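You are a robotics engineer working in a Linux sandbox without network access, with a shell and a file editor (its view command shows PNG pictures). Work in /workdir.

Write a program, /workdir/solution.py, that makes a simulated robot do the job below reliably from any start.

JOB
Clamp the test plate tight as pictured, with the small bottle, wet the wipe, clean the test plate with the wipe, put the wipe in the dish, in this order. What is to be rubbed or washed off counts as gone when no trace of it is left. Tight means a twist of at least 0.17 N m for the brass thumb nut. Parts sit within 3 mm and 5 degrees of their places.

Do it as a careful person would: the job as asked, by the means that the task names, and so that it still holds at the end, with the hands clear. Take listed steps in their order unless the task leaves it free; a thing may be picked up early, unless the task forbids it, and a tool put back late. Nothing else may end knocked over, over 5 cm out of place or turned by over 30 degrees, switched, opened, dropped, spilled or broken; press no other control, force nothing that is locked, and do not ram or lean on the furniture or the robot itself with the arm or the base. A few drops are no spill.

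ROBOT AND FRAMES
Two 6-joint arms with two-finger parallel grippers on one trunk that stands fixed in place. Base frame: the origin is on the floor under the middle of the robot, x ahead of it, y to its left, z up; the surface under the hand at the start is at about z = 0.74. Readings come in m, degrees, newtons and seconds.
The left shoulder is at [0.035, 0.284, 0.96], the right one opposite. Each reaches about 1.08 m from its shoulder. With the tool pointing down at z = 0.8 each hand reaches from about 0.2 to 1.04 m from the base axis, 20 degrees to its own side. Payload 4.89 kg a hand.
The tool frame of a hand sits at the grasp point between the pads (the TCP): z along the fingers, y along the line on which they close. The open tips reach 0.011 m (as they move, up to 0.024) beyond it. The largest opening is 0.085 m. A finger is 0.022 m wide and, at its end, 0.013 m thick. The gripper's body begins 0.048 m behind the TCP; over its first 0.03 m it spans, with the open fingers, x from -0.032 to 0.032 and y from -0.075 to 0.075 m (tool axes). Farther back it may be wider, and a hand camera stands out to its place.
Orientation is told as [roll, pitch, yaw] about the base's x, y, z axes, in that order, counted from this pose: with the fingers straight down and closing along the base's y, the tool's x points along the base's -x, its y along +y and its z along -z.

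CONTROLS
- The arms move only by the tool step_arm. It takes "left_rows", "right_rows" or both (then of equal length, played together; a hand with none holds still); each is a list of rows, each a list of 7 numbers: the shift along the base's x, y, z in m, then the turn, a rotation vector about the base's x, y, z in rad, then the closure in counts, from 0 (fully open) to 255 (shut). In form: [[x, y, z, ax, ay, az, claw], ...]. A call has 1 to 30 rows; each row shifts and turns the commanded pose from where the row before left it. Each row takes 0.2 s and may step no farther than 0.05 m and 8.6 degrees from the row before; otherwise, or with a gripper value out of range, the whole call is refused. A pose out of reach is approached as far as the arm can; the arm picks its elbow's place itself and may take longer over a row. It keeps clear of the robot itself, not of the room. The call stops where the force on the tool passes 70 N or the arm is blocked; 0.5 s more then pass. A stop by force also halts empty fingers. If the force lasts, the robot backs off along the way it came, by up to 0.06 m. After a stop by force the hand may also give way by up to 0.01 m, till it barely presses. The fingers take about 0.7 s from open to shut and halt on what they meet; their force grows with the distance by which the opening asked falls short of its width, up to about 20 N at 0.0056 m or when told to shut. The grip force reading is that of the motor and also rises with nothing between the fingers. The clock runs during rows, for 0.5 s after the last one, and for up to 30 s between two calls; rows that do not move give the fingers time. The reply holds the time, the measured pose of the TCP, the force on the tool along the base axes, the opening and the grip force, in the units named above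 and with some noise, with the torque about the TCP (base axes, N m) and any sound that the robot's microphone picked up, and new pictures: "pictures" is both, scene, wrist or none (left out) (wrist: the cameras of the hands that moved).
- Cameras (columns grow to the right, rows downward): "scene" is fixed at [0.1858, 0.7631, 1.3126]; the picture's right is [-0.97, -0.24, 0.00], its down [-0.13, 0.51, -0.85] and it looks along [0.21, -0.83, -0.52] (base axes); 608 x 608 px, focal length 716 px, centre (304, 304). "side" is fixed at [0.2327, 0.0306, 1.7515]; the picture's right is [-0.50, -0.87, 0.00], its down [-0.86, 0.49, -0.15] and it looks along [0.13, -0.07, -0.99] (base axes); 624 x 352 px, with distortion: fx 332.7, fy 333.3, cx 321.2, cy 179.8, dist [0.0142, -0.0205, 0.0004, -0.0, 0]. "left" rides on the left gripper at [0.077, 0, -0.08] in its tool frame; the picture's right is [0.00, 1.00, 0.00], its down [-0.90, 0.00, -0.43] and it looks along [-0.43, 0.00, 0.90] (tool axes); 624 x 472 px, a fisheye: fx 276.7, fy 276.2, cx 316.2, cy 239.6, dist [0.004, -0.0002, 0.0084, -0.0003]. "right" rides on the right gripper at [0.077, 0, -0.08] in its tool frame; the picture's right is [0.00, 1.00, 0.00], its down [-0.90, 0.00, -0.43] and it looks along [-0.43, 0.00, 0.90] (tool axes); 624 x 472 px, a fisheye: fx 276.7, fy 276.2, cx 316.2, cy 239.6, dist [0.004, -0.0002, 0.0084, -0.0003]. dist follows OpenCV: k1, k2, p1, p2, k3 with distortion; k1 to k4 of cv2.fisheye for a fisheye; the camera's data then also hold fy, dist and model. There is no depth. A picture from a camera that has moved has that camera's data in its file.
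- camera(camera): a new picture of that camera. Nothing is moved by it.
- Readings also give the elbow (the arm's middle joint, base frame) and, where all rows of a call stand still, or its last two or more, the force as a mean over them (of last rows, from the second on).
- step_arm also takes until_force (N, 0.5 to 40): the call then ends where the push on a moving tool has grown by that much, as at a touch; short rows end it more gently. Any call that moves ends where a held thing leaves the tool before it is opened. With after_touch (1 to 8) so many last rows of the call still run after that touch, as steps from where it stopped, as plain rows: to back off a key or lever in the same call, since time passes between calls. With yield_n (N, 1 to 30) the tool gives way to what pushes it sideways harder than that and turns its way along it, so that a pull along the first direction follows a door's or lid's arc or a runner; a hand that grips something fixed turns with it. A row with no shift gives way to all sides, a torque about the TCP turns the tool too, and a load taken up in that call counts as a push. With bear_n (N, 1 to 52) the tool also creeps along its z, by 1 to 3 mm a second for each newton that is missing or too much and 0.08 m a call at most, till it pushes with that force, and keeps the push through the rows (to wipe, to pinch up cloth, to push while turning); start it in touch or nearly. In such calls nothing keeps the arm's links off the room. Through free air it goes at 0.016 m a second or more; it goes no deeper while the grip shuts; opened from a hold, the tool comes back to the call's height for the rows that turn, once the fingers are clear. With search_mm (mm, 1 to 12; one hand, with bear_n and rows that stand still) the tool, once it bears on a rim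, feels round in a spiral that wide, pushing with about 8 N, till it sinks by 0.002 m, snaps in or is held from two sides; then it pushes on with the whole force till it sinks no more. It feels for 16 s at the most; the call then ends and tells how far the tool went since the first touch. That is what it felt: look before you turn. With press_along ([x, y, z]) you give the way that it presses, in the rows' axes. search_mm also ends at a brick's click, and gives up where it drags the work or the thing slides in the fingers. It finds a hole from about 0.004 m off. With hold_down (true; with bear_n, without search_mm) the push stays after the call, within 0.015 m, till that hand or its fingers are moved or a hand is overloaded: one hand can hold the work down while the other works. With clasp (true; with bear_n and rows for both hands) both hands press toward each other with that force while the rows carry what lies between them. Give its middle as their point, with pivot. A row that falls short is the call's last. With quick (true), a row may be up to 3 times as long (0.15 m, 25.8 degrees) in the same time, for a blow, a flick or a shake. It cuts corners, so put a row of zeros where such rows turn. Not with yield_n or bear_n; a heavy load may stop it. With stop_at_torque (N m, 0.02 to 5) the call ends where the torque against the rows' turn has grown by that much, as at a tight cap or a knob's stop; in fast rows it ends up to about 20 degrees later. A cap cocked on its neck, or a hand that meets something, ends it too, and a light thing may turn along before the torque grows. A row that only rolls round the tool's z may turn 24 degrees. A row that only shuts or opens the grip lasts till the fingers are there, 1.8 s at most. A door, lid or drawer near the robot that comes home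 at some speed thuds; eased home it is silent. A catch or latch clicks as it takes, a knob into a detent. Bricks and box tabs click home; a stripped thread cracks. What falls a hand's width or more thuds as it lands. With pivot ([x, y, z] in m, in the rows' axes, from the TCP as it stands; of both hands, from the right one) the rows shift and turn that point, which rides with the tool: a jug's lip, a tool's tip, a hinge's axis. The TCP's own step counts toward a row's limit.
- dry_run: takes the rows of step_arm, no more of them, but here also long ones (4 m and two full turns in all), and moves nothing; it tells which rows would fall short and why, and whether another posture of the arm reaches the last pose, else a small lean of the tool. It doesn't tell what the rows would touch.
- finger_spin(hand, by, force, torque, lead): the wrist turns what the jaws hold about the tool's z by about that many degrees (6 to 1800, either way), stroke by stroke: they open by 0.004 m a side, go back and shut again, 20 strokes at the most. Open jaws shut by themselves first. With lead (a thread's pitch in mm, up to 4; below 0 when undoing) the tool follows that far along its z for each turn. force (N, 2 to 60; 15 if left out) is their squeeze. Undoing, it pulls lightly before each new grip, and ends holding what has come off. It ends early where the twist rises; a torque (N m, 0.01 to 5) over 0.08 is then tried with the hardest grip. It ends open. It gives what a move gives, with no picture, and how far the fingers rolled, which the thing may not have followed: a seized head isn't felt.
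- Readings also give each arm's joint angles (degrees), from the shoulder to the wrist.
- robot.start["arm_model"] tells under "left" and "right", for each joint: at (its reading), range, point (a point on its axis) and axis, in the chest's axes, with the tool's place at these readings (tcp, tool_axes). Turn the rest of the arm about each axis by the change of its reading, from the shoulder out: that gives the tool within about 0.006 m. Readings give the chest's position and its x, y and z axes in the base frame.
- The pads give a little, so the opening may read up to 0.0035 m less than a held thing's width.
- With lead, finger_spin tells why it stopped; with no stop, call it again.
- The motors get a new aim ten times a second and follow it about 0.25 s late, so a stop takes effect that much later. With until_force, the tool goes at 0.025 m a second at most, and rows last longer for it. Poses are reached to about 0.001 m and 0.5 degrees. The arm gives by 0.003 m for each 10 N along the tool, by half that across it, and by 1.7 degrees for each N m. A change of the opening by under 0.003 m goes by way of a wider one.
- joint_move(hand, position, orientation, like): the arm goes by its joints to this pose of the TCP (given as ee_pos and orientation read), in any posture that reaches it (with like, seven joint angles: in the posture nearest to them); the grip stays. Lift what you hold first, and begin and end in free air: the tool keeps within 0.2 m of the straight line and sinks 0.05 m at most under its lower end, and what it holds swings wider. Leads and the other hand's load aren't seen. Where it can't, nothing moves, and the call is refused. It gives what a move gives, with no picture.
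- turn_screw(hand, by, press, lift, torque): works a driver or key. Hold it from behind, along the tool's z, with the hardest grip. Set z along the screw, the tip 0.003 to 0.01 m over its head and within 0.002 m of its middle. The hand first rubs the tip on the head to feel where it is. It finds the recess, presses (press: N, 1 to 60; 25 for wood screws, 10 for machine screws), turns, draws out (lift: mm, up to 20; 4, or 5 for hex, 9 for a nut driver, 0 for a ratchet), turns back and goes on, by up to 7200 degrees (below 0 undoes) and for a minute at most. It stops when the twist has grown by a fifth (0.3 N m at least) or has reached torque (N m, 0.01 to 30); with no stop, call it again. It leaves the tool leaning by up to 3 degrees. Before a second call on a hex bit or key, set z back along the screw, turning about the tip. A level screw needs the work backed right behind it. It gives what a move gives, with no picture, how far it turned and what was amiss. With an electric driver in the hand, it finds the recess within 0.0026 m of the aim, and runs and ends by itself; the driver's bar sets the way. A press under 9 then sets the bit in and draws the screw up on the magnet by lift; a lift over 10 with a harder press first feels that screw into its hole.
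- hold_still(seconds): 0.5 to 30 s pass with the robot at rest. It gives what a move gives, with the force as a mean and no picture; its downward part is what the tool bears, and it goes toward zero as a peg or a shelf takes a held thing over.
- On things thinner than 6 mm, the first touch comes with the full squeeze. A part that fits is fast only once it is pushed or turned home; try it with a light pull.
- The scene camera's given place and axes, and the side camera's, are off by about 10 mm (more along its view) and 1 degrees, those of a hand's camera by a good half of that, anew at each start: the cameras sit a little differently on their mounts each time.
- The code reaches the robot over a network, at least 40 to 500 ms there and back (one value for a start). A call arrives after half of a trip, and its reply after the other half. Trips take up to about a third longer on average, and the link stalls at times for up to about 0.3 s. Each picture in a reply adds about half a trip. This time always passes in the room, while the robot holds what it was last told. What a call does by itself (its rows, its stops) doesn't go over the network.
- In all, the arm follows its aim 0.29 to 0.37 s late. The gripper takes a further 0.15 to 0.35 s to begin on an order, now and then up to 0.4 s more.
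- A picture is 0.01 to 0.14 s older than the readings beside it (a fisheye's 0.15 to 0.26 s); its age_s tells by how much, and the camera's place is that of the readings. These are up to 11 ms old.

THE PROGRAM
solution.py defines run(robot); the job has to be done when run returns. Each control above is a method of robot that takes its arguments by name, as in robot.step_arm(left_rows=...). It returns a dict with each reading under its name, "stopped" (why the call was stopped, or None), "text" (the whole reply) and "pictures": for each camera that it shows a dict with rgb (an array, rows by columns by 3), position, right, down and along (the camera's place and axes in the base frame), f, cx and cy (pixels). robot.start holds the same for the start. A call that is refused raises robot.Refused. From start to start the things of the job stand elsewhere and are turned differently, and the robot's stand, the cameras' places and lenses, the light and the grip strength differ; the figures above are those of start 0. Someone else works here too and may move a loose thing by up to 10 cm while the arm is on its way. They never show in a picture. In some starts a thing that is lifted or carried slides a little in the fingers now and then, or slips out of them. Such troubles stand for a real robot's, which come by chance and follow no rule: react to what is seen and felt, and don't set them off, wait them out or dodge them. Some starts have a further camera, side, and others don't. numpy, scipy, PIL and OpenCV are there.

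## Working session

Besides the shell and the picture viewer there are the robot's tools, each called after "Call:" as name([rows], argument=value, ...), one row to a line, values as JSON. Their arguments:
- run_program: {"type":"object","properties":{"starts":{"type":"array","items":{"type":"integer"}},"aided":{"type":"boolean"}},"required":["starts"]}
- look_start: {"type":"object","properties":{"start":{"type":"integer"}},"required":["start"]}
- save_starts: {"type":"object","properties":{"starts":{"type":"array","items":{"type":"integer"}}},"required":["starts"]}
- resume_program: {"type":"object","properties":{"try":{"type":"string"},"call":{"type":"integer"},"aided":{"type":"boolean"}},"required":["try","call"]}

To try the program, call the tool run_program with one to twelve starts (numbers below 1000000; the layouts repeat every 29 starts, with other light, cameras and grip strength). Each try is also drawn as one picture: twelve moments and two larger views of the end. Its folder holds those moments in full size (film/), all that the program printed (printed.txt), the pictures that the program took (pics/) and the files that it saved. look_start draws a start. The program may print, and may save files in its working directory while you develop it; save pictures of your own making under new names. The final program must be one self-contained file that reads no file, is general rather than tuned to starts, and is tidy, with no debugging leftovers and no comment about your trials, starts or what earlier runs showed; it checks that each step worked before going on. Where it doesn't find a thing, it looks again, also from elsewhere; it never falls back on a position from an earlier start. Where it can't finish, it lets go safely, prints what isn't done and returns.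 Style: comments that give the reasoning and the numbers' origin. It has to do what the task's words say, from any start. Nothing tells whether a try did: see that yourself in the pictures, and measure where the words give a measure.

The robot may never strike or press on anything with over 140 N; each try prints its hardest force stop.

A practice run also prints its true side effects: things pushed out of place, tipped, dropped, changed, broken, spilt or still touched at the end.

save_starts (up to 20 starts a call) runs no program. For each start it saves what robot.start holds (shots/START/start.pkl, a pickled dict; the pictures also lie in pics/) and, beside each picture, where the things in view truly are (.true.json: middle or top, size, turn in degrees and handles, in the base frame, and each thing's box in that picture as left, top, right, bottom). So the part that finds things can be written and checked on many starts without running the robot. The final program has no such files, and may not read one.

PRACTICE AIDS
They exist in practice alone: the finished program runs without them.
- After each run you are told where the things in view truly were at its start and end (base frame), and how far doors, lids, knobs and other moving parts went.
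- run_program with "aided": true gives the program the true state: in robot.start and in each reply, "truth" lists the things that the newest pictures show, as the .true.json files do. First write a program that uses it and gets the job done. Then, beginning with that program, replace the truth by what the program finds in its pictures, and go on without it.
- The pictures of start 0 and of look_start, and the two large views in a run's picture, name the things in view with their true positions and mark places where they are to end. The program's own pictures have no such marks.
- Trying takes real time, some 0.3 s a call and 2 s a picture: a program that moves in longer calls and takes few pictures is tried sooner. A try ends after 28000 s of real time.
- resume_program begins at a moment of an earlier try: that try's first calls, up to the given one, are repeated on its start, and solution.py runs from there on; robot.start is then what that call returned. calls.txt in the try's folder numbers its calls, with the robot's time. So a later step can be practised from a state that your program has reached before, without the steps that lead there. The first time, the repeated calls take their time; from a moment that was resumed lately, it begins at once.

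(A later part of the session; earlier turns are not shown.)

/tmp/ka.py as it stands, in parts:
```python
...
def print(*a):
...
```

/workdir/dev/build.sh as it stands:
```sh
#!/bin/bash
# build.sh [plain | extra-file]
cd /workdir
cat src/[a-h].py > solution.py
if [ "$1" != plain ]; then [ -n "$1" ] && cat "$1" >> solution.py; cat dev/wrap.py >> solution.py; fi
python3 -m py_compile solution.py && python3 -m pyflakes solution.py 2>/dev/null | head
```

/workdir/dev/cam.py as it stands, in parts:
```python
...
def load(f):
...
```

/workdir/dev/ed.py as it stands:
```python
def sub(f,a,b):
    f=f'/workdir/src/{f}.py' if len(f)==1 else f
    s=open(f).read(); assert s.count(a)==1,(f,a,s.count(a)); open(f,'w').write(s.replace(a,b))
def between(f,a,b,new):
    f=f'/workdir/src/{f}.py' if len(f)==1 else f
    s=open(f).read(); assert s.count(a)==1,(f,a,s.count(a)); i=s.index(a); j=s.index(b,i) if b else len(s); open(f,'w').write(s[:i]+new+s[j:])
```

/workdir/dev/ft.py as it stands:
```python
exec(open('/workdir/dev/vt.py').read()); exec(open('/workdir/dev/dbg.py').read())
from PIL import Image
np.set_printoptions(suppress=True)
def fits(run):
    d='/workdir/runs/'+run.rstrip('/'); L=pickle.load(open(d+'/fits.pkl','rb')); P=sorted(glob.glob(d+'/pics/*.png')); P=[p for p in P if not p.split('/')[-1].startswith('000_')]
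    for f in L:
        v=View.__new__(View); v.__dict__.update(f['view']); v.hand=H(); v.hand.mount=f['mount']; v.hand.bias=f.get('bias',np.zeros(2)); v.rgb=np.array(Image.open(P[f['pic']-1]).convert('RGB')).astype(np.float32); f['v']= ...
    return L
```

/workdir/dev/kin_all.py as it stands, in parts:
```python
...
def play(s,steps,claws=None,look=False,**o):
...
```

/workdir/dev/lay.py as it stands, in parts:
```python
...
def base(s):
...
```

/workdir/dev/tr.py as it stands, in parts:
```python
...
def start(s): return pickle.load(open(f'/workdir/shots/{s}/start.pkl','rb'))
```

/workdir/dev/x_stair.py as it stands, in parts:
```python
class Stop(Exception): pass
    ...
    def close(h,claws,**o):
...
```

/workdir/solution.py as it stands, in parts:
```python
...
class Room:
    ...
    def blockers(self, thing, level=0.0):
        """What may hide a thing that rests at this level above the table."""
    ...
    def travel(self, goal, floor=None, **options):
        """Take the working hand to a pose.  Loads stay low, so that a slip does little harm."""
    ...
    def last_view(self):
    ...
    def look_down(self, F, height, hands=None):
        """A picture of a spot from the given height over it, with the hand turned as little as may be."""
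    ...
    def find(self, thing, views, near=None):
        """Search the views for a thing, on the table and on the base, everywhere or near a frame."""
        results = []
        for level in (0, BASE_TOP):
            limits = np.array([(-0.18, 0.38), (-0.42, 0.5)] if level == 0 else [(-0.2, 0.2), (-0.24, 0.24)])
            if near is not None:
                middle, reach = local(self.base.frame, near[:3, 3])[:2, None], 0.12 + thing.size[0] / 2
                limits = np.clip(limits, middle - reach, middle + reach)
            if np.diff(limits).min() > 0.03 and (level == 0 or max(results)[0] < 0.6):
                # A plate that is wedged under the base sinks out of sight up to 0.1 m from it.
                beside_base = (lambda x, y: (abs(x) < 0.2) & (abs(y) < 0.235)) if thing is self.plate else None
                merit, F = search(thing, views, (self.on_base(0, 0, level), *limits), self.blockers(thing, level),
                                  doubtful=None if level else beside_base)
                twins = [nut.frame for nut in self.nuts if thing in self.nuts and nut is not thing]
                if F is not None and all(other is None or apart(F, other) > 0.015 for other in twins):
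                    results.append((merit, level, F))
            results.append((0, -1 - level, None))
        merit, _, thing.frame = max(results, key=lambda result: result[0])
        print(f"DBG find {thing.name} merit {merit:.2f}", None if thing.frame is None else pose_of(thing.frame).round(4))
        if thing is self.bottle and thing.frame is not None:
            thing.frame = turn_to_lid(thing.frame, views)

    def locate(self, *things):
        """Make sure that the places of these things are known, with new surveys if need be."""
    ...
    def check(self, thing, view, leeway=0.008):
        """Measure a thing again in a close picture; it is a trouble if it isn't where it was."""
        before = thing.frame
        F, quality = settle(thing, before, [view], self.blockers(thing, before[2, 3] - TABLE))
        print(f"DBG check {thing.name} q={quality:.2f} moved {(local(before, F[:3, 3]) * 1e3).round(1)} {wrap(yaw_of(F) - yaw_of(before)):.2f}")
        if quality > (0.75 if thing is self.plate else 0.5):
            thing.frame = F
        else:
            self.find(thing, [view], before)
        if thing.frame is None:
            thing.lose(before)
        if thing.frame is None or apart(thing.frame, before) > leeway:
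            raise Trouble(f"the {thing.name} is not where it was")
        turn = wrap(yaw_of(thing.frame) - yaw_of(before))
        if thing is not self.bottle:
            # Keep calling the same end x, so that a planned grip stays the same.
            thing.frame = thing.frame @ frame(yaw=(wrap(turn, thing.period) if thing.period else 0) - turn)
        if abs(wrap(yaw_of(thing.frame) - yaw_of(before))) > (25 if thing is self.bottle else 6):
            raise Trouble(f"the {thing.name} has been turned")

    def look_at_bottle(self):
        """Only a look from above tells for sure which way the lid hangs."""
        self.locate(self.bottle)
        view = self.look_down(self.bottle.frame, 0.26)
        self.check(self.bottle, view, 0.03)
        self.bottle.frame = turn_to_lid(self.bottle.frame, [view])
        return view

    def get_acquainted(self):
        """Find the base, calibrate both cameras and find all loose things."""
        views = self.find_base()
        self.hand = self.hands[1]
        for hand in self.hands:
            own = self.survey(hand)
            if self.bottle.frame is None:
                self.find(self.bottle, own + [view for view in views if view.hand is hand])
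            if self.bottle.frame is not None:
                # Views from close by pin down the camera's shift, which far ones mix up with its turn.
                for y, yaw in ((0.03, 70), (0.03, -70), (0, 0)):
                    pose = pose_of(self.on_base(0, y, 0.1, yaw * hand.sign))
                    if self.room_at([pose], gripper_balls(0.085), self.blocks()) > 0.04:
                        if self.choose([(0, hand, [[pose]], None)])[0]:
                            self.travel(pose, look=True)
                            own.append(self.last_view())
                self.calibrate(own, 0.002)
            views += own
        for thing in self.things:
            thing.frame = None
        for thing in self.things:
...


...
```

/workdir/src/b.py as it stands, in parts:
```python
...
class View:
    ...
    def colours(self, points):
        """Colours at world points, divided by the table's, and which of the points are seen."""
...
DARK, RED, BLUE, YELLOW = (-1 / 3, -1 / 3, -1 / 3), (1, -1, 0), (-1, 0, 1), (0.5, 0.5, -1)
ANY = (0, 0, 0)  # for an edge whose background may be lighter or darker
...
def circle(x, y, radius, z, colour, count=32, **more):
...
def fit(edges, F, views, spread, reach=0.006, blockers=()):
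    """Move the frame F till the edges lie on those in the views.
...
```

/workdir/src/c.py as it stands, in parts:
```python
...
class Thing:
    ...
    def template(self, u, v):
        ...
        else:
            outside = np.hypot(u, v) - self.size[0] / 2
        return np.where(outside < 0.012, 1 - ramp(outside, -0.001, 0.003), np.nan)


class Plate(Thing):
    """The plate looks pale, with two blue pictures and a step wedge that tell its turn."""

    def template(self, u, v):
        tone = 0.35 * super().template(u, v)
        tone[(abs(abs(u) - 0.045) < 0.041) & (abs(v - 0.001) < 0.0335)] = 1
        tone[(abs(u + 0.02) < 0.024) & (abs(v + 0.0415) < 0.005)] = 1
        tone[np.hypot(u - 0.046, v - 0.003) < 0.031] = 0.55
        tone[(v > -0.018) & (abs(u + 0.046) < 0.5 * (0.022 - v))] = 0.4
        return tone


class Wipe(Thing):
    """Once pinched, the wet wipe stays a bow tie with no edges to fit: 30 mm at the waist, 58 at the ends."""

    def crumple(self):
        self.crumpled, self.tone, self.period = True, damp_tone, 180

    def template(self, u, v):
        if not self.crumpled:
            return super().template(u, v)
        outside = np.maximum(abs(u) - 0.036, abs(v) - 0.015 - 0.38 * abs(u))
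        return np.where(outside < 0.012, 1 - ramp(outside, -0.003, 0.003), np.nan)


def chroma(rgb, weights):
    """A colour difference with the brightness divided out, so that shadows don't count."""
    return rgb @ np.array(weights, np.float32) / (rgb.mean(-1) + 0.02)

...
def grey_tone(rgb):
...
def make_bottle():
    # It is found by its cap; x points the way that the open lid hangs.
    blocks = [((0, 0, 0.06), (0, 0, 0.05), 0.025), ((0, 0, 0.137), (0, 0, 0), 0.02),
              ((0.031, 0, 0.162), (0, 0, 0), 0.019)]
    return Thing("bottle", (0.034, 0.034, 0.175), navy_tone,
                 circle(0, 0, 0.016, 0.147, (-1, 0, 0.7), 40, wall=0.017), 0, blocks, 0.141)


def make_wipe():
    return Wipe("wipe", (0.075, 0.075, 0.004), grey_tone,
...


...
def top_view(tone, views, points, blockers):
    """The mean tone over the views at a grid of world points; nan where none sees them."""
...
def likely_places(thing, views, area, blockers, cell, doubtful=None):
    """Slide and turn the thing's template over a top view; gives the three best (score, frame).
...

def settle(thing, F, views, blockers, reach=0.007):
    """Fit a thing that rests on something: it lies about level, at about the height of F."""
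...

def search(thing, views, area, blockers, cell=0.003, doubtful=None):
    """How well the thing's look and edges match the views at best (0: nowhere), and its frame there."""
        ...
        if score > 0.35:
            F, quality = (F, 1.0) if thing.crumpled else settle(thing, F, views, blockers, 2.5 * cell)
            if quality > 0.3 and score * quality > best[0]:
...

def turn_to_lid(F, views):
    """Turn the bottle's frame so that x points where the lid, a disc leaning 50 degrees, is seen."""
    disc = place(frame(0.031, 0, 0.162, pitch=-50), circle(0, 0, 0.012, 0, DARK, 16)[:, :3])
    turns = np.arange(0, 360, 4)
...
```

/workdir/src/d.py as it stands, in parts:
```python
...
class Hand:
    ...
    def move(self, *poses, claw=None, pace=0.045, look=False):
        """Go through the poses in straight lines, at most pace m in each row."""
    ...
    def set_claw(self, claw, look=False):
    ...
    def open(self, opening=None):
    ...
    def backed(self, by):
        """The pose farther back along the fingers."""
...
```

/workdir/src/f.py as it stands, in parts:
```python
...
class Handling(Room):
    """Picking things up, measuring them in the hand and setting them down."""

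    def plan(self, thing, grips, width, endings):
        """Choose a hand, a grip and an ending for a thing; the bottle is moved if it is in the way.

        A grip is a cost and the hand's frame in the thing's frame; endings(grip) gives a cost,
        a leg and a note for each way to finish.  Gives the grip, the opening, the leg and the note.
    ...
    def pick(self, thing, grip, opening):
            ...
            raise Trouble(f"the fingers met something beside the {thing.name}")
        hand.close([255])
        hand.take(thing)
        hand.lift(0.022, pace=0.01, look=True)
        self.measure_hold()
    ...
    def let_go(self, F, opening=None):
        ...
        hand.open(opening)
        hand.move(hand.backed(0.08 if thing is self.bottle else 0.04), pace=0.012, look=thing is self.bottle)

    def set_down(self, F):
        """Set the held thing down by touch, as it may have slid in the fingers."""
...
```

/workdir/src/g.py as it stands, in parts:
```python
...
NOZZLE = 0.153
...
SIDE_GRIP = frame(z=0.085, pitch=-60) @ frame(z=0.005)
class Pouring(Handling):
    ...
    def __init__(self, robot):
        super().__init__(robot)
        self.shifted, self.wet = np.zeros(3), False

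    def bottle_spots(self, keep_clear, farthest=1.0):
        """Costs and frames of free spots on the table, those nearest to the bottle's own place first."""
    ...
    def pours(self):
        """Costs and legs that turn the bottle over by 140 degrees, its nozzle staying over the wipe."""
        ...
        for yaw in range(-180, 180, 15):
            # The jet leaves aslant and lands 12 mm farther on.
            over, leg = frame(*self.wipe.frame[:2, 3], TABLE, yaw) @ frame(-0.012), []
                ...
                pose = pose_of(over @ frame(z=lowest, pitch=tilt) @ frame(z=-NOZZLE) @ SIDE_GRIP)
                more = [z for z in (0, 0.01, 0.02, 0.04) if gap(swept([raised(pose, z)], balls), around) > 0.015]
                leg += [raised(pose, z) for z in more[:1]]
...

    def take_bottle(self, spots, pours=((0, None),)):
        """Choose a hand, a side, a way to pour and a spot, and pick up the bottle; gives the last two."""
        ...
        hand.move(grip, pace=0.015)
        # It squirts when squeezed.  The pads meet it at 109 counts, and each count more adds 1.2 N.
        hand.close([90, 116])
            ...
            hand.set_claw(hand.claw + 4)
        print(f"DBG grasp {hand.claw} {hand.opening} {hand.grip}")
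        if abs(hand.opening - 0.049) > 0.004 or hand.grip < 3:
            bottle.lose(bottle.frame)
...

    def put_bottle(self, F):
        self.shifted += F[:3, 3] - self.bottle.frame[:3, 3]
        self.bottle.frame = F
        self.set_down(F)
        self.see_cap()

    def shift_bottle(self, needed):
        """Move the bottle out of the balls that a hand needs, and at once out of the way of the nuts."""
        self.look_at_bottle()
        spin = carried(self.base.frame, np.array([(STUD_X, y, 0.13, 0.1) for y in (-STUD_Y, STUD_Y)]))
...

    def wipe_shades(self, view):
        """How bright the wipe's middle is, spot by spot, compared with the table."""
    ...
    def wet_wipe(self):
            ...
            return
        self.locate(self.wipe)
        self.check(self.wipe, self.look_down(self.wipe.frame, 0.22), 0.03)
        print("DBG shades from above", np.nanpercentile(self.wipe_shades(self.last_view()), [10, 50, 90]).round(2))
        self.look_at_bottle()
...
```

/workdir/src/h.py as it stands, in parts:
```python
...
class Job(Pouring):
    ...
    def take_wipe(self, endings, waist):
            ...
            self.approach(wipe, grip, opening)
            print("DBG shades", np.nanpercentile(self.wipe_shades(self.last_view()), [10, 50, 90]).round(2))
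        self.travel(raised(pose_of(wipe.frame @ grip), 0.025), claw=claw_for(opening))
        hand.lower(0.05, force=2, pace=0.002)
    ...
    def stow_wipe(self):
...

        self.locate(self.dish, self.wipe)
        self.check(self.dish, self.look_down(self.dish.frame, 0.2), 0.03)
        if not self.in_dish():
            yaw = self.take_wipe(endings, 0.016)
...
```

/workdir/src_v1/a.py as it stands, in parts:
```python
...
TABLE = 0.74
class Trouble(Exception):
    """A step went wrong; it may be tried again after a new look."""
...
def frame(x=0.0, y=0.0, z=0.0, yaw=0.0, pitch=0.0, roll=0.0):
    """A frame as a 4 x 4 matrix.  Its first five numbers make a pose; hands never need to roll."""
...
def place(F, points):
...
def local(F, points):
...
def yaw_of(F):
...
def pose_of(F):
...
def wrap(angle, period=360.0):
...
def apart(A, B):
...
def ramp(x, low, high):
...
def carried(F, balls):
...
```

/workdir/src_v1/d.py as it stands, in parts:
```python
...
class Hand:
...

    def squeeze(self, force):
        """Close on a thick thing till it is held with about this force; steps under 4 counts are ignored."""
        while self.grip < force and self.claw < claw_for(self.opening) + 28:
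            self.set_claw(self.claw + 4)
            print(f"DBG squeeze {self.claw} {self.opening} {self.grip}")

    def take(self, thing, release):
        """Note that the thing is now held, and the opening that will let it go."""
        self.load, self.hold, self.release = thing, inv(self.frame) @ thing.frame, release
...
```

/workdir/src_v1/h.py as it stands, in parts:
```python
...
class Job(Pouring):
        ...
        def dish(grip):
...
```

View /workdir/pics/m.png

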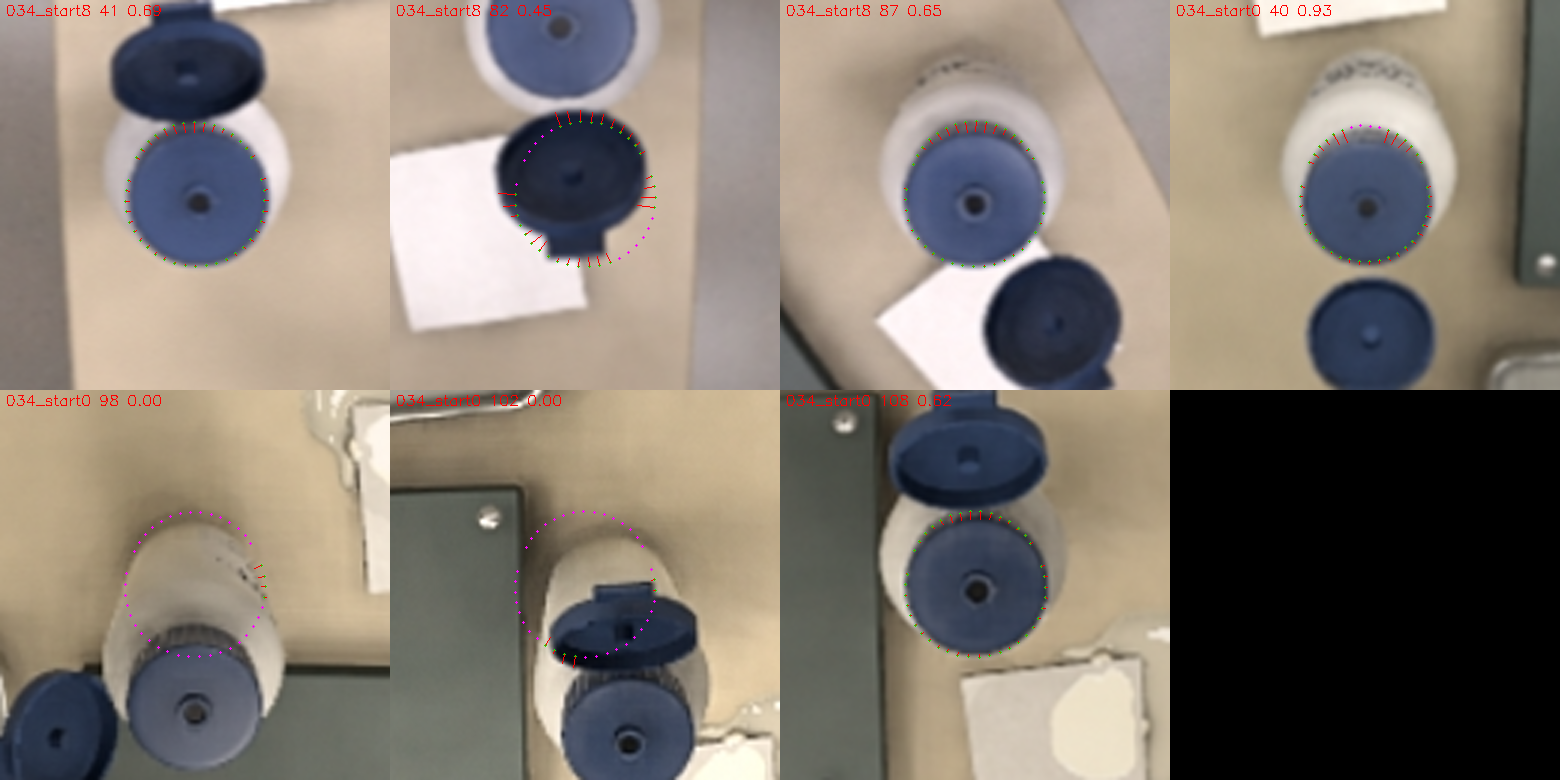

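View /workdir/pics/m2.png

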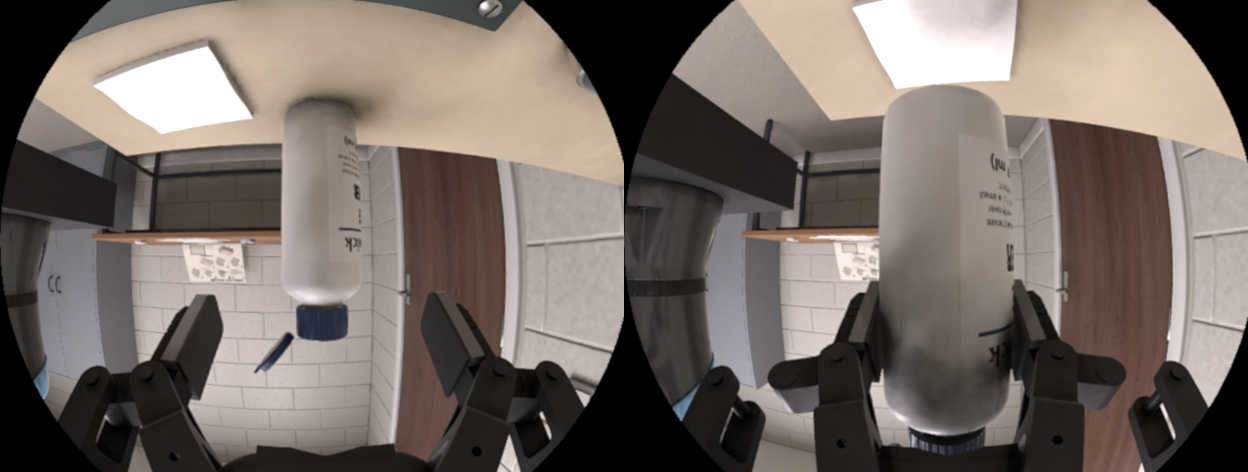

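```bash
cd /workdir; cat dev/vt.py; cat dev/t17.py | head -60; ls runs | tr '\n' ' '; ls runs/030_start5 runs/029* | head -40
```

```text
import sys,pickle,glob,time; sys.path.insert(0,'/workdir/dev')
from lay import base as truebase; from mont import mont; from tr import truth
for f in 'abc':
    if glob.glob(f'/workdir/src/{f}.py'): exec(open(f'/workdir/src/{f}.py').read())
class H:
    def __init__(s): s.mount=np.eye(4); s.bias=np.zeros(2); s.tint=None; s.brightness=160.
STARTS=[0,1,5,7,11,14,16,21,25,27,15,20]
def loadviews(s):
    L=pickle.load(open(f'/workdir/runs/030_start{s}/log.pkl','rb')); hs={'left':H(),'right':H()}; out=[]
    for l in L:
        h=l['cam']; r=l['read']; ro,p,y=r[h+'_orientation']
        v=View(l['pic'],hs[h],frame(*r[h+'_ee_pos'],y,p,ro),r[h+'_opening']); v.name=l['name']; v.side=h; out.append(v)
    return out,hs
exec(open('/workdir/dev/sim.py').read())
st=start(18); print({k:st[k] for k in st if k.startswith('left')})
m,j0,out=pickle.load(open(glob.glob('/workdir/runs/*/dry.pkl')[0],'rb'))
import collections,re
print(collections.Counter(re.sub(r'[-\d.]+','#',t)[:150] for _,_,t in out).most_common(8))
job=fake_job(3); arm=job.hands[0].arm; print(arm.points.round(3))
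rows=[]
for p,R,t in out:
    F=np.eye(4); F[:3,:3]=R@np.diag([-1,1,-1]); F[:3,3]=p; pose=pose_of(F); j=arm.posture(pose,[])
    if j is None: continue
    _,pts,_=arm.forward(j); rows.append(('body' in t,'fall short' in t,pose,pts,np.degrees(j),F))
print(len(rows),sum(r[0] for r in rows),sum(r[1] for r in rows))
for r in rows:
    if r[1]: print(int(r[0]),r[2].round(2),r[4].round(),'w',place(r[5],[0,0,.242]).round(2),'p3',r[3][3].round(2),'cam',place(r[5],[-.084,0,.094]).round(2))
003_start0 004_start3 005_start3 006_start3 007_start3 008_start3 009_start3 010_start3 011_start3 012_start3 013_start3 014_start3 015_start3 016_start3 017_start3 018_start3 019_start3 020_start3 021_start3 022_start3 023_start3 024_start3 025_start0 025_start11 026_start0 026_start11 027_start3 028_start3 029_start3 030_start0 030_start1 030_start11 030_start14 030_start15 030_start16 030_start20 030_start21 030_start25 030_start27 030_start5 030_start7 031_start1 031_start3 032_start1 032_start14 032_start27 032_start3 033_start1 033_start14 033_start3 034_start0 034_start1 034_start8 035_start1 036_start1 037_start1 038_start1 039_start0 039_start10 039_start13 039_start3 039_start8 runs/029_start3:
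calls.txt
film
film.png
log.pkl
pics
printed.txt
solution.py

runs/030_start5:
calls.txt
film
film.png
log.pkl
pics
printed.txt
solution.py
```

```bash
cd /workdir; cat dev/tr.py; cat > dev/t20.py <<'E'
exec(open('/workdir/dev/ft.py').read())
def ring(F,views):
    pts=place(F,circle(0,0,0.02,0.123,DARK,24)[:,:3])[None]
    return np.nanmean(top_view(grey_tone,views,pts,[]))
variants={'old':circle(0,0,0.016,0.147,(-1,0,0.7),40,wall=0.017),'top':circle(0,0,0.016,0.147,(-1,0,0.7),40),'top155':circle(0,0,0.0157,0.147,(-1,0,0.7),40),
 'topB':circle(0,0,0.016,0.147,BLUE,40)}
for run in ('033_start1','033_start3','033_start14','034_start0','034_start1','034_start8','032_start27'):
    L=fits(run); seen=set()
    for f in L:
        if len(f['edges'])==40 and abs(f['edges'][0,2]-.147)<1e-6 and f['pic'] not in seen:
            seen.add(f['pic']); th=make_bottle(); t=[t for t in f['truth'] if t['name']=='small bottle']
            if not t: continue
            c=np.array(t[0]['centre'][:2]); v=f['v']; s=f'{run} {f["call"]}'
            for k,e in variants.items():
                F,q=fit(e,frame(*c+.002,TABLE),[v],[.01,.01],.007); s+=f' | {k} {q:.2f} {((F[:2,3]-c)*1e3).round(1)}'
            print(s); s='     '
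            for sc,F in likely_places(th,[v],(frame(*c,TABLE),(-.13,.13),(-.13,.13)),[],.003):
                s+=f' [{sc:.2f} d{np.hypot(*F[:2,3]-c)*1e3:.0f} ring {ring(F,[v]):.2f} q {fit(variants["top"],F,[v],[.01,.01],.007)[1]:.2f}]'
            print(s)
E
python3 dev/t20.py 2>&1 | cut -c1-170
```

```text
import json,glob,pickle
def truth(s):
    th={}
    for f in glob.glob(f'/workdir/shots/{s}/pics/*.true.json'):
        for t in json.load(open(f))['things']:
            c=t.get('centre',t.get('top'))
            th[(t['name'],tuple(c))]=t
    out={}
    for (n,c),t in sorted(th.items()): out.setdefault(n,[]).append(t)
    return out
def start(s): return pickle.load(open(f'/workdir/shots/{s}/start.pkl','rb'))
033_start1 107 | old 0.90 [-1.  -0.5] | top 0.95 [-1.2 -0.5] | top155 0.95 [-1.3 -0.5] | topB 0.86 [-1.1 -0.4]
      [0.49 d1 ring 1.00 q 0.95] [0.43 d38 ring 0.63 q 0.49] [0.22 d155 ring 0.70 q 0.00]
033_start1 128 | old 0.77 [-1.1 -0.8] | top 0.95 [-0.9 -1.1] | top155 0.86 [-0.9 -1.1] | topB 0.89 [-1.  -0.9]
      [0.58 d1 ring 1.00 q 0.91] [0.44 d40 ring 1.00 q 0.36] [0.15 d153 ring 0.50 q 0.00]
033_start1 190 | old 0.90 [-1.2  0.2] | top 0.92 [-1.2 -0.2] | top155 0.88 [-1.2 -0.2] | topB 0.91 [-1.2  0. ]
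      [0.66 d42 ring 0.67 q 0.51] [0.57 d1 ring 1.00 q 0.92] [0.20 d160 ring 0.36 q 0.00]
033_start1 222 | old 0.79 [-1.8 -0.2] | top 0.91 [-1.6 -0.5] | top155 0.82 [-1.5 -0.5] | topB 0.87 [-1.7 -0.3]
      [0.69 d44 ring 0.60 q 0.48] [0.58 d1 ring 0.99 q 0.91] [0.15 d148 ring 0.51 q 0.00]
033_start1 255 | old 0.66 [-1.3 -0.8] | top 0.95 [-1.2 -0.9] | top155 0.95 [-1.1 -0.9] | topB 0.77 [-1.3 -1. ]
      [0.66 d43 ring 0.61 q 0.49] [0.59 d1 ring 0.99 q 0.95] [0.15 d145 ring 0.20 q 0.00]
033_start1 273 | old 0.85 [-1.  -0.1] | top 0.95 [-1.  -0.3] | top155 0.92 [-1.  -0.4] | topB 0.91 [-1.1 -0.1]
      [0.67 d42 ring 0.70 q 0.51] [0.58 d1 ring 1.00 q 0.95] [0.20 d156 ring 0.38 q 0.00]
033_start1 283 | old 0.86 [-0.8 -0.3] | top 0.88 [-1.  -0.7] | top155 0.79 [-0.8 -0.3] | topB 0.91 [-0.7 -0.7]
      [0.54 d1 ring 1.00 q 0.88] [0.48 d37 ring 0.66 q 0.63] [0.12 d184 ring 0.93 q 0.00]
033_start1 294 | old 0.87 [-1. -0.] | top 0.93 [-1.1 -0.2] | top155 0.89 [-1.2 -0.3] | topB 0.92 [-1.1 -0.1]
      [0.58 d40 ring 0.78 q 0.38] [0.57 d1 ring 1.00 q 0.93] [0.15 d153 ring 0.87 q 0.00]
033_start1 301 | old 0.91 [-0.9 -0.1] | top 0.95 [-1.  -0.2] | top155 0.87 [-1.1 -0.3] | topB 0.92 [-1.  -0.2]
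      [0.58 d40 ring 0.75 q 0.34] [0.55 d1 ring 1.00 q 0.95] [0.15 d151 ring 0.79 q 0.00]
033_start3 161 | old 0.77 [0.7 1.1] | top 0.80 [0.7 0.9] | top155 0.65 [0.9 1. ] | topB 0.91 [0.7 1. ]
      [0.40 d2 ring 1.00 q 0.80] [0.25 d151 ring 0.69 q 0.00] [0.21 d30 ring 0.60 q 0.30]
033_start3 197 | old 0.86 [1.2 1. ] | top 0.86 [1.1 0.9] | top155 0.67 [1.4 1.1] | topB 0.90 [1. 1.]
      [0.47 d3 ring 1.00 q 0.86] [0.34 d36 ring 0.56 q 0.46] [0.16 d146 ring 0.73 q 0.00]
033_start3 235 | old 0.91 [1.3 0.5] | top 0.90 [1.  0.7] | top155 0.86 [1.1 0.7] | topB 0.91 [1.  0.6]
      [0.66 d43 ring 0.67 q 0.48] [0.58 d3 ring 0.99 q 0.90] [0.15 d146 ring 0.34 q 0.00]
033_start3 274 | old 0.91 [1.4 0.4] | top 0.95 [1.2 0.5] | top155 0.95 [1.1 0.6] | topB 0.87 [1.2 0.5]
      [0.65 d43 ring 0.69 q 0.48] [0.57 d3 ring 0.98 q 0.95] [0.16 d149 ring 1.00 q 0.00]
033_start3 314 | old 0.79 [0.5 0.8] | top 0.68 [0.6 0.8] | top155 0.56 [0.6 1.1] | topB 0.91 [0.4 0.7]
      [0.35 d2 ring 1.00 q 0.68] [0.24 d28 ring 0.44 q 0.36] [0.15 d146 ring 0.60 q 0.00]
033_start3 354 | old 0.93 [ 0.8 -0.1] | top 0.95 [ 0.8 -0.1] | top155 0.93 [ 0.7 -0.1] | topB 0.91 [0.7 0.1]
      [0.60 d40 ring 0.60 q 0.40] [0.56 d3 ring 0.97 q 0.95] [0.22 d143 ring 0.54 q 0.00]
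034_start0 40 | old 0.90 [ 0.7 -0.2] | top 0.90 [ 0.6 -0.2] | top155 0.88 [ 0.7 -0.2] | topB 0.72 [0.5 0.1]
      [0.67 d44 ring 0.57 q 0.48] [0.59 d2 ring 1.00 q 0.92] [0.22 d153 ring 0.72 q 0.00]
034_start0 98 | old 0.46 [0.2 5.2] | top 0.79 [0.8 0.7] | top155 0.60 [1.1 0.5] | topB 0.90 [0.5 1. ]
      [0.49 d40 ring 0.75 q 0.42] [0.33 d2 ring 0.94 q 0.79] [0.22 d137 ring 0.60 q 0.00]
034_start0 102 | old 0.51 [-0.8  0.9] | top 0.77 [-0.7  0.7] | top155 0.73 [-0.8  0.6] | topB 0.62 [-1.2  0.9]
      [0.30 d4 ring 0.96 q 0.77] [0.22 d122 ring 0.57 q 0.00] [0.20 d142 ring 0.75 q 0.00]
034_start0 108 | old 0.62 [-0.3  0.5] | top 0.95 [-0.1  0.5] | top155 0.92 [-0.   0.6] | topB 0.61 [-0.4  0.9]
      [0.38 d1 ring 0.96 q 0.95] [0.22 d156 ring 0.53 q 0.00] [0.20 d157 ring 0.03 q 0.00]
034_start1 40 | old 0.95 [-0.2  0.1] | top 0.87 [-0.3  0.1] | top155 0.83 [-0.2  0.2] | topB 0.91 [-0.4  0. ]
      [0.49 d2 ring 0.99 q 0.87] [0.42 d38 ring 0.66 q 0.49] [0.22 d155 ring 0.69 q 0.00]
034_start8 41 | old 0.69 [ 0.6 -0. ] | top 0.95 [ 0.4 -0. ] | top155 0.88 [0.4 0. ] | topB 0.91 [0.6 0.1]
      [0.44 d2 ring 1.00 q 0.95] [0.21 d158 ring 1.00 q 0.00] [0.20 d159 ring 0.38 q 0.00]
034_start8 54 | old 0.84 [-0.8  0.1] | top 0.90 [-0.6  0.5] | top155 0.73 [-0.6  0.5] | topB 0.91 [-0.8  0.5]
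      [0.64 d41 ring 0.58 q 0.47] [0.53 d2 ring 0.93 q 0.90] [0.15 d138 ring 0.22 q 0.00]
034_start8 60 | old 0.87 [-0.4 -0.3] | top 0.87 [-0.4  0. ] | top155 0.79 [-0.4  0. ] | topB 0.82 [-0.5  0. ]
      [0.54 d38 ring 0.60 q 0.47] [0.54 d2 ring 0.93 q 0.87] [0.21 d154 ring 0.46 q 0.00]
034_start8 76 | old 0.65 [ 0.1 -0.2] | top 0.95 [ 0.4 -0. ] | top155 0.95 [0.5 0.1] | topB 0.79 [0.1 0.2]
      [0.67 d40 ring 0.83 q 0.56] [0.55 d2 ring 0.99 q 0.95] [0.15 d143 ring 0.68 q 0.00]
034_start8 82 | old 0.95 [ 0.7 -0. ] | top 0.95 [ 0.7 -0. ] | top155 0.95 [ 0.7 -0. ] | topB 0.95 [ 0.8 -0. ]
      [0.54 d37 ring 0.82 q 0.69] [0.49 d2 ring 1.00 q 0.95] [0.15 d154 ring 1.00 q 0.00]
034_start8 87 | old 0.65 [0.8 0.2] | top 0.95 [1.  0.1] | top155 0.91 [1. 0.] | topB 0.57 [0.5 0.2]
      [0.66 d40 ring 0.70 q 0.56] [0.53 d3 ring 0.99 q 0.95] [0.15 d146 ring 0.46 q 0.00]
034_start8 107 | old 0.85 [-0.  -0.6] | top 0.90 [-0.2 -0.4] | top155 0.82 [-0.2 -0.4] | topB 0.78 [-0.4 -0.6]
      [0.50 d2 ring 0.97 q 0.90] [0.36 d38 ring 0.54 q 0.47] [0.15 d151 ring 0.35 q 0.00]
034_start8 113 | old 0.68 [ 0.3 -0.2] | top 0.91 [ 0.1 -0.1] | top155 0.87 [ 0.  -0.1] | topB 0.88 [ 0.2 -0.1]
      [0.46 d2 ring 1.00 q 0.91] [0.20 d34 ring 0.56 q 0.33] [0.15 d137 ring 0.40 q 0.00]
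034_start8 126 | old 0.95 [ 0.2 -0. ] | top 0.95 [-0.1  0.4] | top155 0.95 [-0.2  0.5] | topB 0.71 [-0.3 -0.1]
      [0.44 d2 ring 0.97 q 0.95] [0.27 d38 ring 0.49 q 0.44] [0.15 d165 ring 0.44 q 0.00]
034_start8 132 | old 0.80 [-0.3  0.1] | top 0.95 [-0.2  0.4] | top155 0.77 [-0.1  0.3] | topB 0.89 [-0.5  0.4]
      [0.67 d41 ring 0.59 q 0.56] [0.51 d2 ring 0.96 q 0.95] [0.15 d139 ring 0.22 q 0.00]
```

```bash
cd /workdir; cat > /tmp/e.py <<'E'
exec(open('/workdir/dev/ed.py').read())
sub('c','''        return np.where(outside < 0.012, 1 - ramp(outside, -0.001, 0.003), np.nan)


class Plate''','''        return np.where(outside < 0.012, 1 - ramp(outside, -0.001, 0.003), np.nan)

    def settle(self, F, views, blockers, reach=0.007):
        """Fit the thing where it rests, level and at the height of F; gives its frame and the fit's quality."""
        return fit(self.edges, F, views, [0.01, 0.01, 0, 0, 0, 0.1 * bool(self.period)], reach, blockers)


class Bottle(Thing):
    """It is found by its blue cap; x points the way that the open lid hangs."""

    def template(self, u, v):
        # The lid and the cap's own wall cover about a quarter of the rim.
        return 0.25 + 0.75 * super().template(u, v)

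    def settle(self, F, views, blockers, reach=0.007):
        # The lid is a blue disc of the same size, but only the cap has the white shoulder all round it.
        F, quality = super().settle(F, views, blockers, reach)
        shoulder = top_view(grey_tone, views, place(F, circle(0, 0, 0.02, 0.123, ANY)[None, :, :3]), [])
        return self.turn_to_lid(F, views), quality * np.nan_to_num(shoulder, nan=0.8).mean() ** 2

    @staticmethod
    def turn_to_lid(F, views):
        """Turn the frame so that x points where the lid, a disc leaning 50 degrees, is seen."""
        disc = place(frame(0.031, 0, 0.162, pitch=-50), circle(0, 0, 0.012, 0, ANY, 16)[:, :3])
        turns = np.arange(0, 360, 4)
        tone = top_view(navy_tone, views, np.array([place(F @ frame(yaw=turn), disc) for turn in turns]), [])
        score = ndimage.gaussian_filter1d(np.nan_to_num(tone, nan=0.3).mean(1), 3, mode="wrap")
        return F @ frame(yaw=turns[score.argmax()])


class Plate''')
sub('c','''        return np.where(outside < 0.012, 1 - ramp(outside, -0.003, 0.003), np.nan)
''','''        return np.where(outside < 0.012, 1 - ramp(outside, -0.003, 0.003), np.nan)

    def settle(self, F, views, blockers, reach=0.007):
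        return (F, 1.0) if self.crumpled else super().settle(F, views, blockers, reach)
''')
between('c','def settle(thing, F, views','def search(','')
sub('c','F, quality = (F, 1.0) if thing.crumpled else settle(thing, F, views, blockers, 2.5 * cell)','F, quality = thing.settle(F, views, blockers, 2.5 * cell)')
between('c','\n\ndef turn_to_lid(F, views):',None,'')
between('c','    # It is found by its cap; x points','def make_wipe','''    blocks = [((0, 0, 0.06), (0, 0, 0.05), 0.025), ((0, 0, 0.137), (0, 0, 0), 0.02),
              ((0.031, 0, 0.162), (0, 0, 0), 0.019)]
    return Bottle("bottle", (0.034, 0.034, 0.175), navy_tone, circle(0, 0, 0.016, 0.147, (-1, 0, 0.7), 40), 0,
                  blocks, 0.143)


''')
sub('e','''        if thing is self.bottle and thing.frame is not None:
            thing.frame = turn_to_lid(thing.frame, views)
''','')
sub('e','F, quality = settle(thing, before, [view], self.blockers(thing, before[2, 3] - TABLE))','F, quality = thing.settle(before, [view], self.blockers(thing, before[2, 3] - TABLE))')
sub('e','''                if F is not None and all(other is None or apart(F, other) > 0.015 for other in twins):
                    results.append((merit, level, F))
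''','''                if F is not None and all(other is None or apart(F, other) > 0.015 for other in twins):
                    # What lies on the base has its middle over it.
                    if level == 0 or np.all(abs(local(self.base.frame, F[:3, 3])) < self.base.size / 2 + 0.01):
                        results.append((merit, level, F))
''')
sub('e','''        turn = wrap(yaw_of(thing.frame) - yaw_of(before))
        if thing is not self.bottle:
            # Keep calling the same end x, so that a planned grip stays the same.
            thing.frame = thing.frame @ frame(yaw=(wrap(turn, thing.period) if thing.period else 0) - turn)
        if abs(wrap(yaw_of(thing.frame) - yaw_of(before))) > (25 if thing is self.bottle else 6):
            raise Trouble(f"the {thing.name} has been turned")
''','''        if thing is not self.bottle:
            # Keep calling the same end x, so that a planned grip stays the same.
            turn = wrap(yaw_of(thing.frame) - yaw_of(before))
            thing.frame = thing.frame @ frame(yaw=(wrap(turn, thing.period) if thing.period else 0) - turn)
            if abs(wrap(yaw_of(thing.frame) - yaw_of(before))) > 6:
                raise Trouble(f"the {thing.name} has been turned")
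''')
between('e','    def look_at_bottle(self):','    def get_acquainted','''    def look_at(self, thing, height):
        """Measure a thing from above, where it is best seen; gives the picture."""
        self.locate(thing)
        view = self.look_down(thing.frame, height)
        self.check(thing, view, 0.05)
        return view

''')
sub('f','''    """Picking things up, measuring them in the hand and setting them down."""
''','''    """Picking things up, measuring them in the hand and setting them down."""

    def __init__(self, robot):
        super().__init__(robot)
        self.strength = 0.0  # the hardest grip, as read on the parts
''')
sub('f','''        hand.close([255])
''','''        hand.close([255])
        self.strength = max(self.strength, hand.grip)
''')
sub('g','self.shifted, self.wet = np.zeros(3), False','self.shifted, self.dry_shade = np.zeros(3), None')
between('g','            # The jet leaves aslant','                more = [z','''            # The jet leaves aslant and lands 24 mm farther on.  The first pose stands back to see the wipe.
            over, leg = frame(*self.wipe.frame[:2, 3], TABLE, yaw) @ frame(-0.024), []
            for tilt, lowest in ((0, 0.225), (30, 0.19), (60, 0.15), (90, 0.1), (115, 0.06), (140, 0.038)):
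                pose = pose_of(over @ frame(0 if tilt else -0.02, 0, lowest, 0, tilt) @ frame(z=-NOZZLE) @ SIDE_GRIP)
''')
between('g','        # It squirts when squeezed.','        print(f"DBG grasp','''        hand.close([90, 110])
        for _ in range(4):
            # The grip rises in tenths of its strength up to six tenths, then in fifths.  Holding at
            # five tenths thus leaves one small step for the squirt.  Under 9 N the bottle would swing.
            self.squeeze(max(9, 0.45 * self.strength))
            if choice[0] is None or hand.grip < 0.55 * self.strength:
                break
            hand.set_claw(110)
        self.squeeze(max(9, 0.45 * self.strength))
''')
sub('g','if abs(hand.opening - 0.049) > 0.004 or hand.grip < 3:','if abs(hand.opening - 0.049) > 0.004 or hand.grip < 6:')
sub('g','''    def take_bottle(self''','''    def squeeze(self, force):
        """Tighten the grip on the bottle to this force.  The pads meet it at 110 counts; the motor heeds steps of 2."""
        hand = self.hand
        while hand.grip < force and hand.claw < 134:
            hand.play([np.zeros(6)] * 3, [hand.claw + 2] * 3)
            print("DBG squeeze", hand.claw, hand.grip, self.strength)

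    def take_bottle(self''')
between('g','    def put_bottle(self, F):','    def shift_bottle','''    def put_bottle(self, F):
        """Set the bottle down, and keep count of how far this program has moved it in all."""
        self.shifted += F[:3, 3] - self.bottle.frame[:3, 3]
        self.bottle.frame = F
        self.set_down(F)
        self.look_at(self.bottle, 0.26)
        self.shifted += self.bottle.frame[:3, 3] - F[:3, 3]

''')
s=open('/workdir/src/g.py').read().replace('self.look_at_bottle()','self.look_at(self.bottle, 0.26)'); open('/workdir/src/g.py','w').write(s)
between('g','    def wipe_shades(self, view):',None,'''    def wipe_colours(self, view):
        """The colours of those spots on the flat wipe that a picture shows."""
        u, v = np.mgrid[-0.03:0.031:0.004, -0.03:0.031:0.004]
        rgb, seen = view.colours(place(self.wipe.frame, np.stack([u, v, 0 * u + 0.004], -1)))
        if seen.mean() < 0.3:
            raise Trouble("the wipe is out of sight")
        return rgb[seen]

    def squirt(self):
        """Turn the bottle over above the wipe and squeeze it one step harder.

        It gives 1.25 ml for each newton more, so 2.5 to 5 ml, and the wipe holds 5.
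        """
        self.look_at(self.bottle, 0.26)
        over_wipe = carried(self.wipe.frame, np.array([(0, 0, 0.1, 0.065)]))
        spots = self.bottle_spots(over_wipe, 0.035) + self.bottle_spots(over_wipe)
        pour, spot = self.take_bottle(spots, self.pours())
        hand = self.hand
        self.travel(pour[0], look=True, pace=0.025)
        print("DBG cover", grey_tone(self.wipe_colours(self.last_view())).mean(), len(self.wipe_colours(self.last_view())))
        if grey_tone(self.wipe_colours(self.last_view())).mean() < 0.85:
            raise Trouble("the wipe is not under the bottle")
        hand.move(*pour[1:], pace=0.025)
        self.squeeze(max(hand.grip + 0.03 * self.strength, 0.55 * self.strength))
        hand.move(*pour[-2::-1], pace=0.025)
        self.put_bottle(spot)

    def wet_wipe(self):
        """Wet the wipe, and see that it has turned darker."""
        for squirts in range(3):
            shades = self.wipe_colours(self.look_at(self.wipe, 0.22)).mean(1)
            print("DBG shades from above", np.percentile(shades, [10, 25, 50, 75, 90]).round(2))
            shade = np.percentile(shades, 25)
            self.dry_shade = self.dry_shade or shade
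            if shade < 0.93 * self.dry_shade:
                return
            if squirts < 2:
                self.squirt()
        raise Trouble("the wipe stays dry")
''')
sub('f','''hand.move(hand.backed(0.08 if thing is self.bottle else 0.04), pace=0.012, look=thing is self.bottle)''','''hand.move(hand.backed(0.08 if thing is self.bottle else 0.04), pace=0.012)''')
sub('h','''            print("DBG shades", np.nanpercentile(self.wipe_shades(self.last_view()), [10, 50, 90]).round(2))
''','')
sub('h','''        self.locate(self.dish, self.wipe)
        self.check(self.dish, self.look_down(self.dish.frame, 0.2), 0.03)
''','''        self.locate(self.wipe)
        self.look_at(self.dish, 0.2)
''')
E
python3 /tmp/e.py; cat > dev/x_wet.py <<'E'

def _plate(self):
    h=self.hand; self.strength={0:20,8:29.6,3:42,10:37.7,13:21.6,1:25.6}[min([0,8,3,10,13,1],key=lambda s:abs(STARTY[s]-self.robot.start['left_ee_pos'][1])+abs(STARTX[s]-self.robot.start['left_ee_pos'][0]))]
for _n in ('mount_head_bar','fasten','mount_tail_bar','clean_plate'): setattr(Job,_n,lambda *a:None)
Job.mount_plate=_plate
E
python3 - <<'E'
import pickle
X={};Y={}
for s in (0,8,3,10,13,1):
    p=pickle.load(open(f'/workdir/shots/{s}/start.pkl','rb'))['left_ee_pos']; X[s],Y[s]=float(p[0]),float(p[1])
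open('/workdir/dev/x_wet.py','a').write(f'STARTX={X}\nSTARTY={Y}\n'); print(X,Y)
E
grep -n "look_at_bottle\|turn_to_lid\|settle(" src/*.py dev/sim.py dev/kin_all.py; dev/build.sh dev/x_wet.py
```

```text
{0: 0.525, 8: 0.6241, 3: 0.6069, 10: 0.551, 13: 0.5742, 1: 0.6761} {0: 0.1964, 8: 0.1729, 3: 0.3447, 10: 0.1022, 13: 0.3231, 1: 0.3938}
src/c.py:37:    def settle(self, F, views, blockers, reach=0.007):
src/c.py:49:    def settle(self, F, views, blockers, reach=0.007):
src/c.py:51:        F, quality = super().settle(F, views, blockers, reach)
src/c.py:53:        return self.turn_to_lid(F, views), quality * np.nan_to_num(shoulder, nan=0.8).mean() ** 2
src/c.py:56:    def turn_to_lid(F, views):
src/c.py:89:    def settle(self, F, views, blockers, reach=0.007):
src/c.py:90:        return (F, 1.0) if self.crumpled else super().settle(F, views, blockers, reach)
src/c.py:254:            F, quality = thing.settle(F, views, blockers, 2.5 * cell)
src/e.py:277:        F, quality = thing.settle(before, [view], self.blockers(thing, before[2, 3] - TABLE))
dev/kin_all.py:33:turn_to_lid=lambda F,v:F
```

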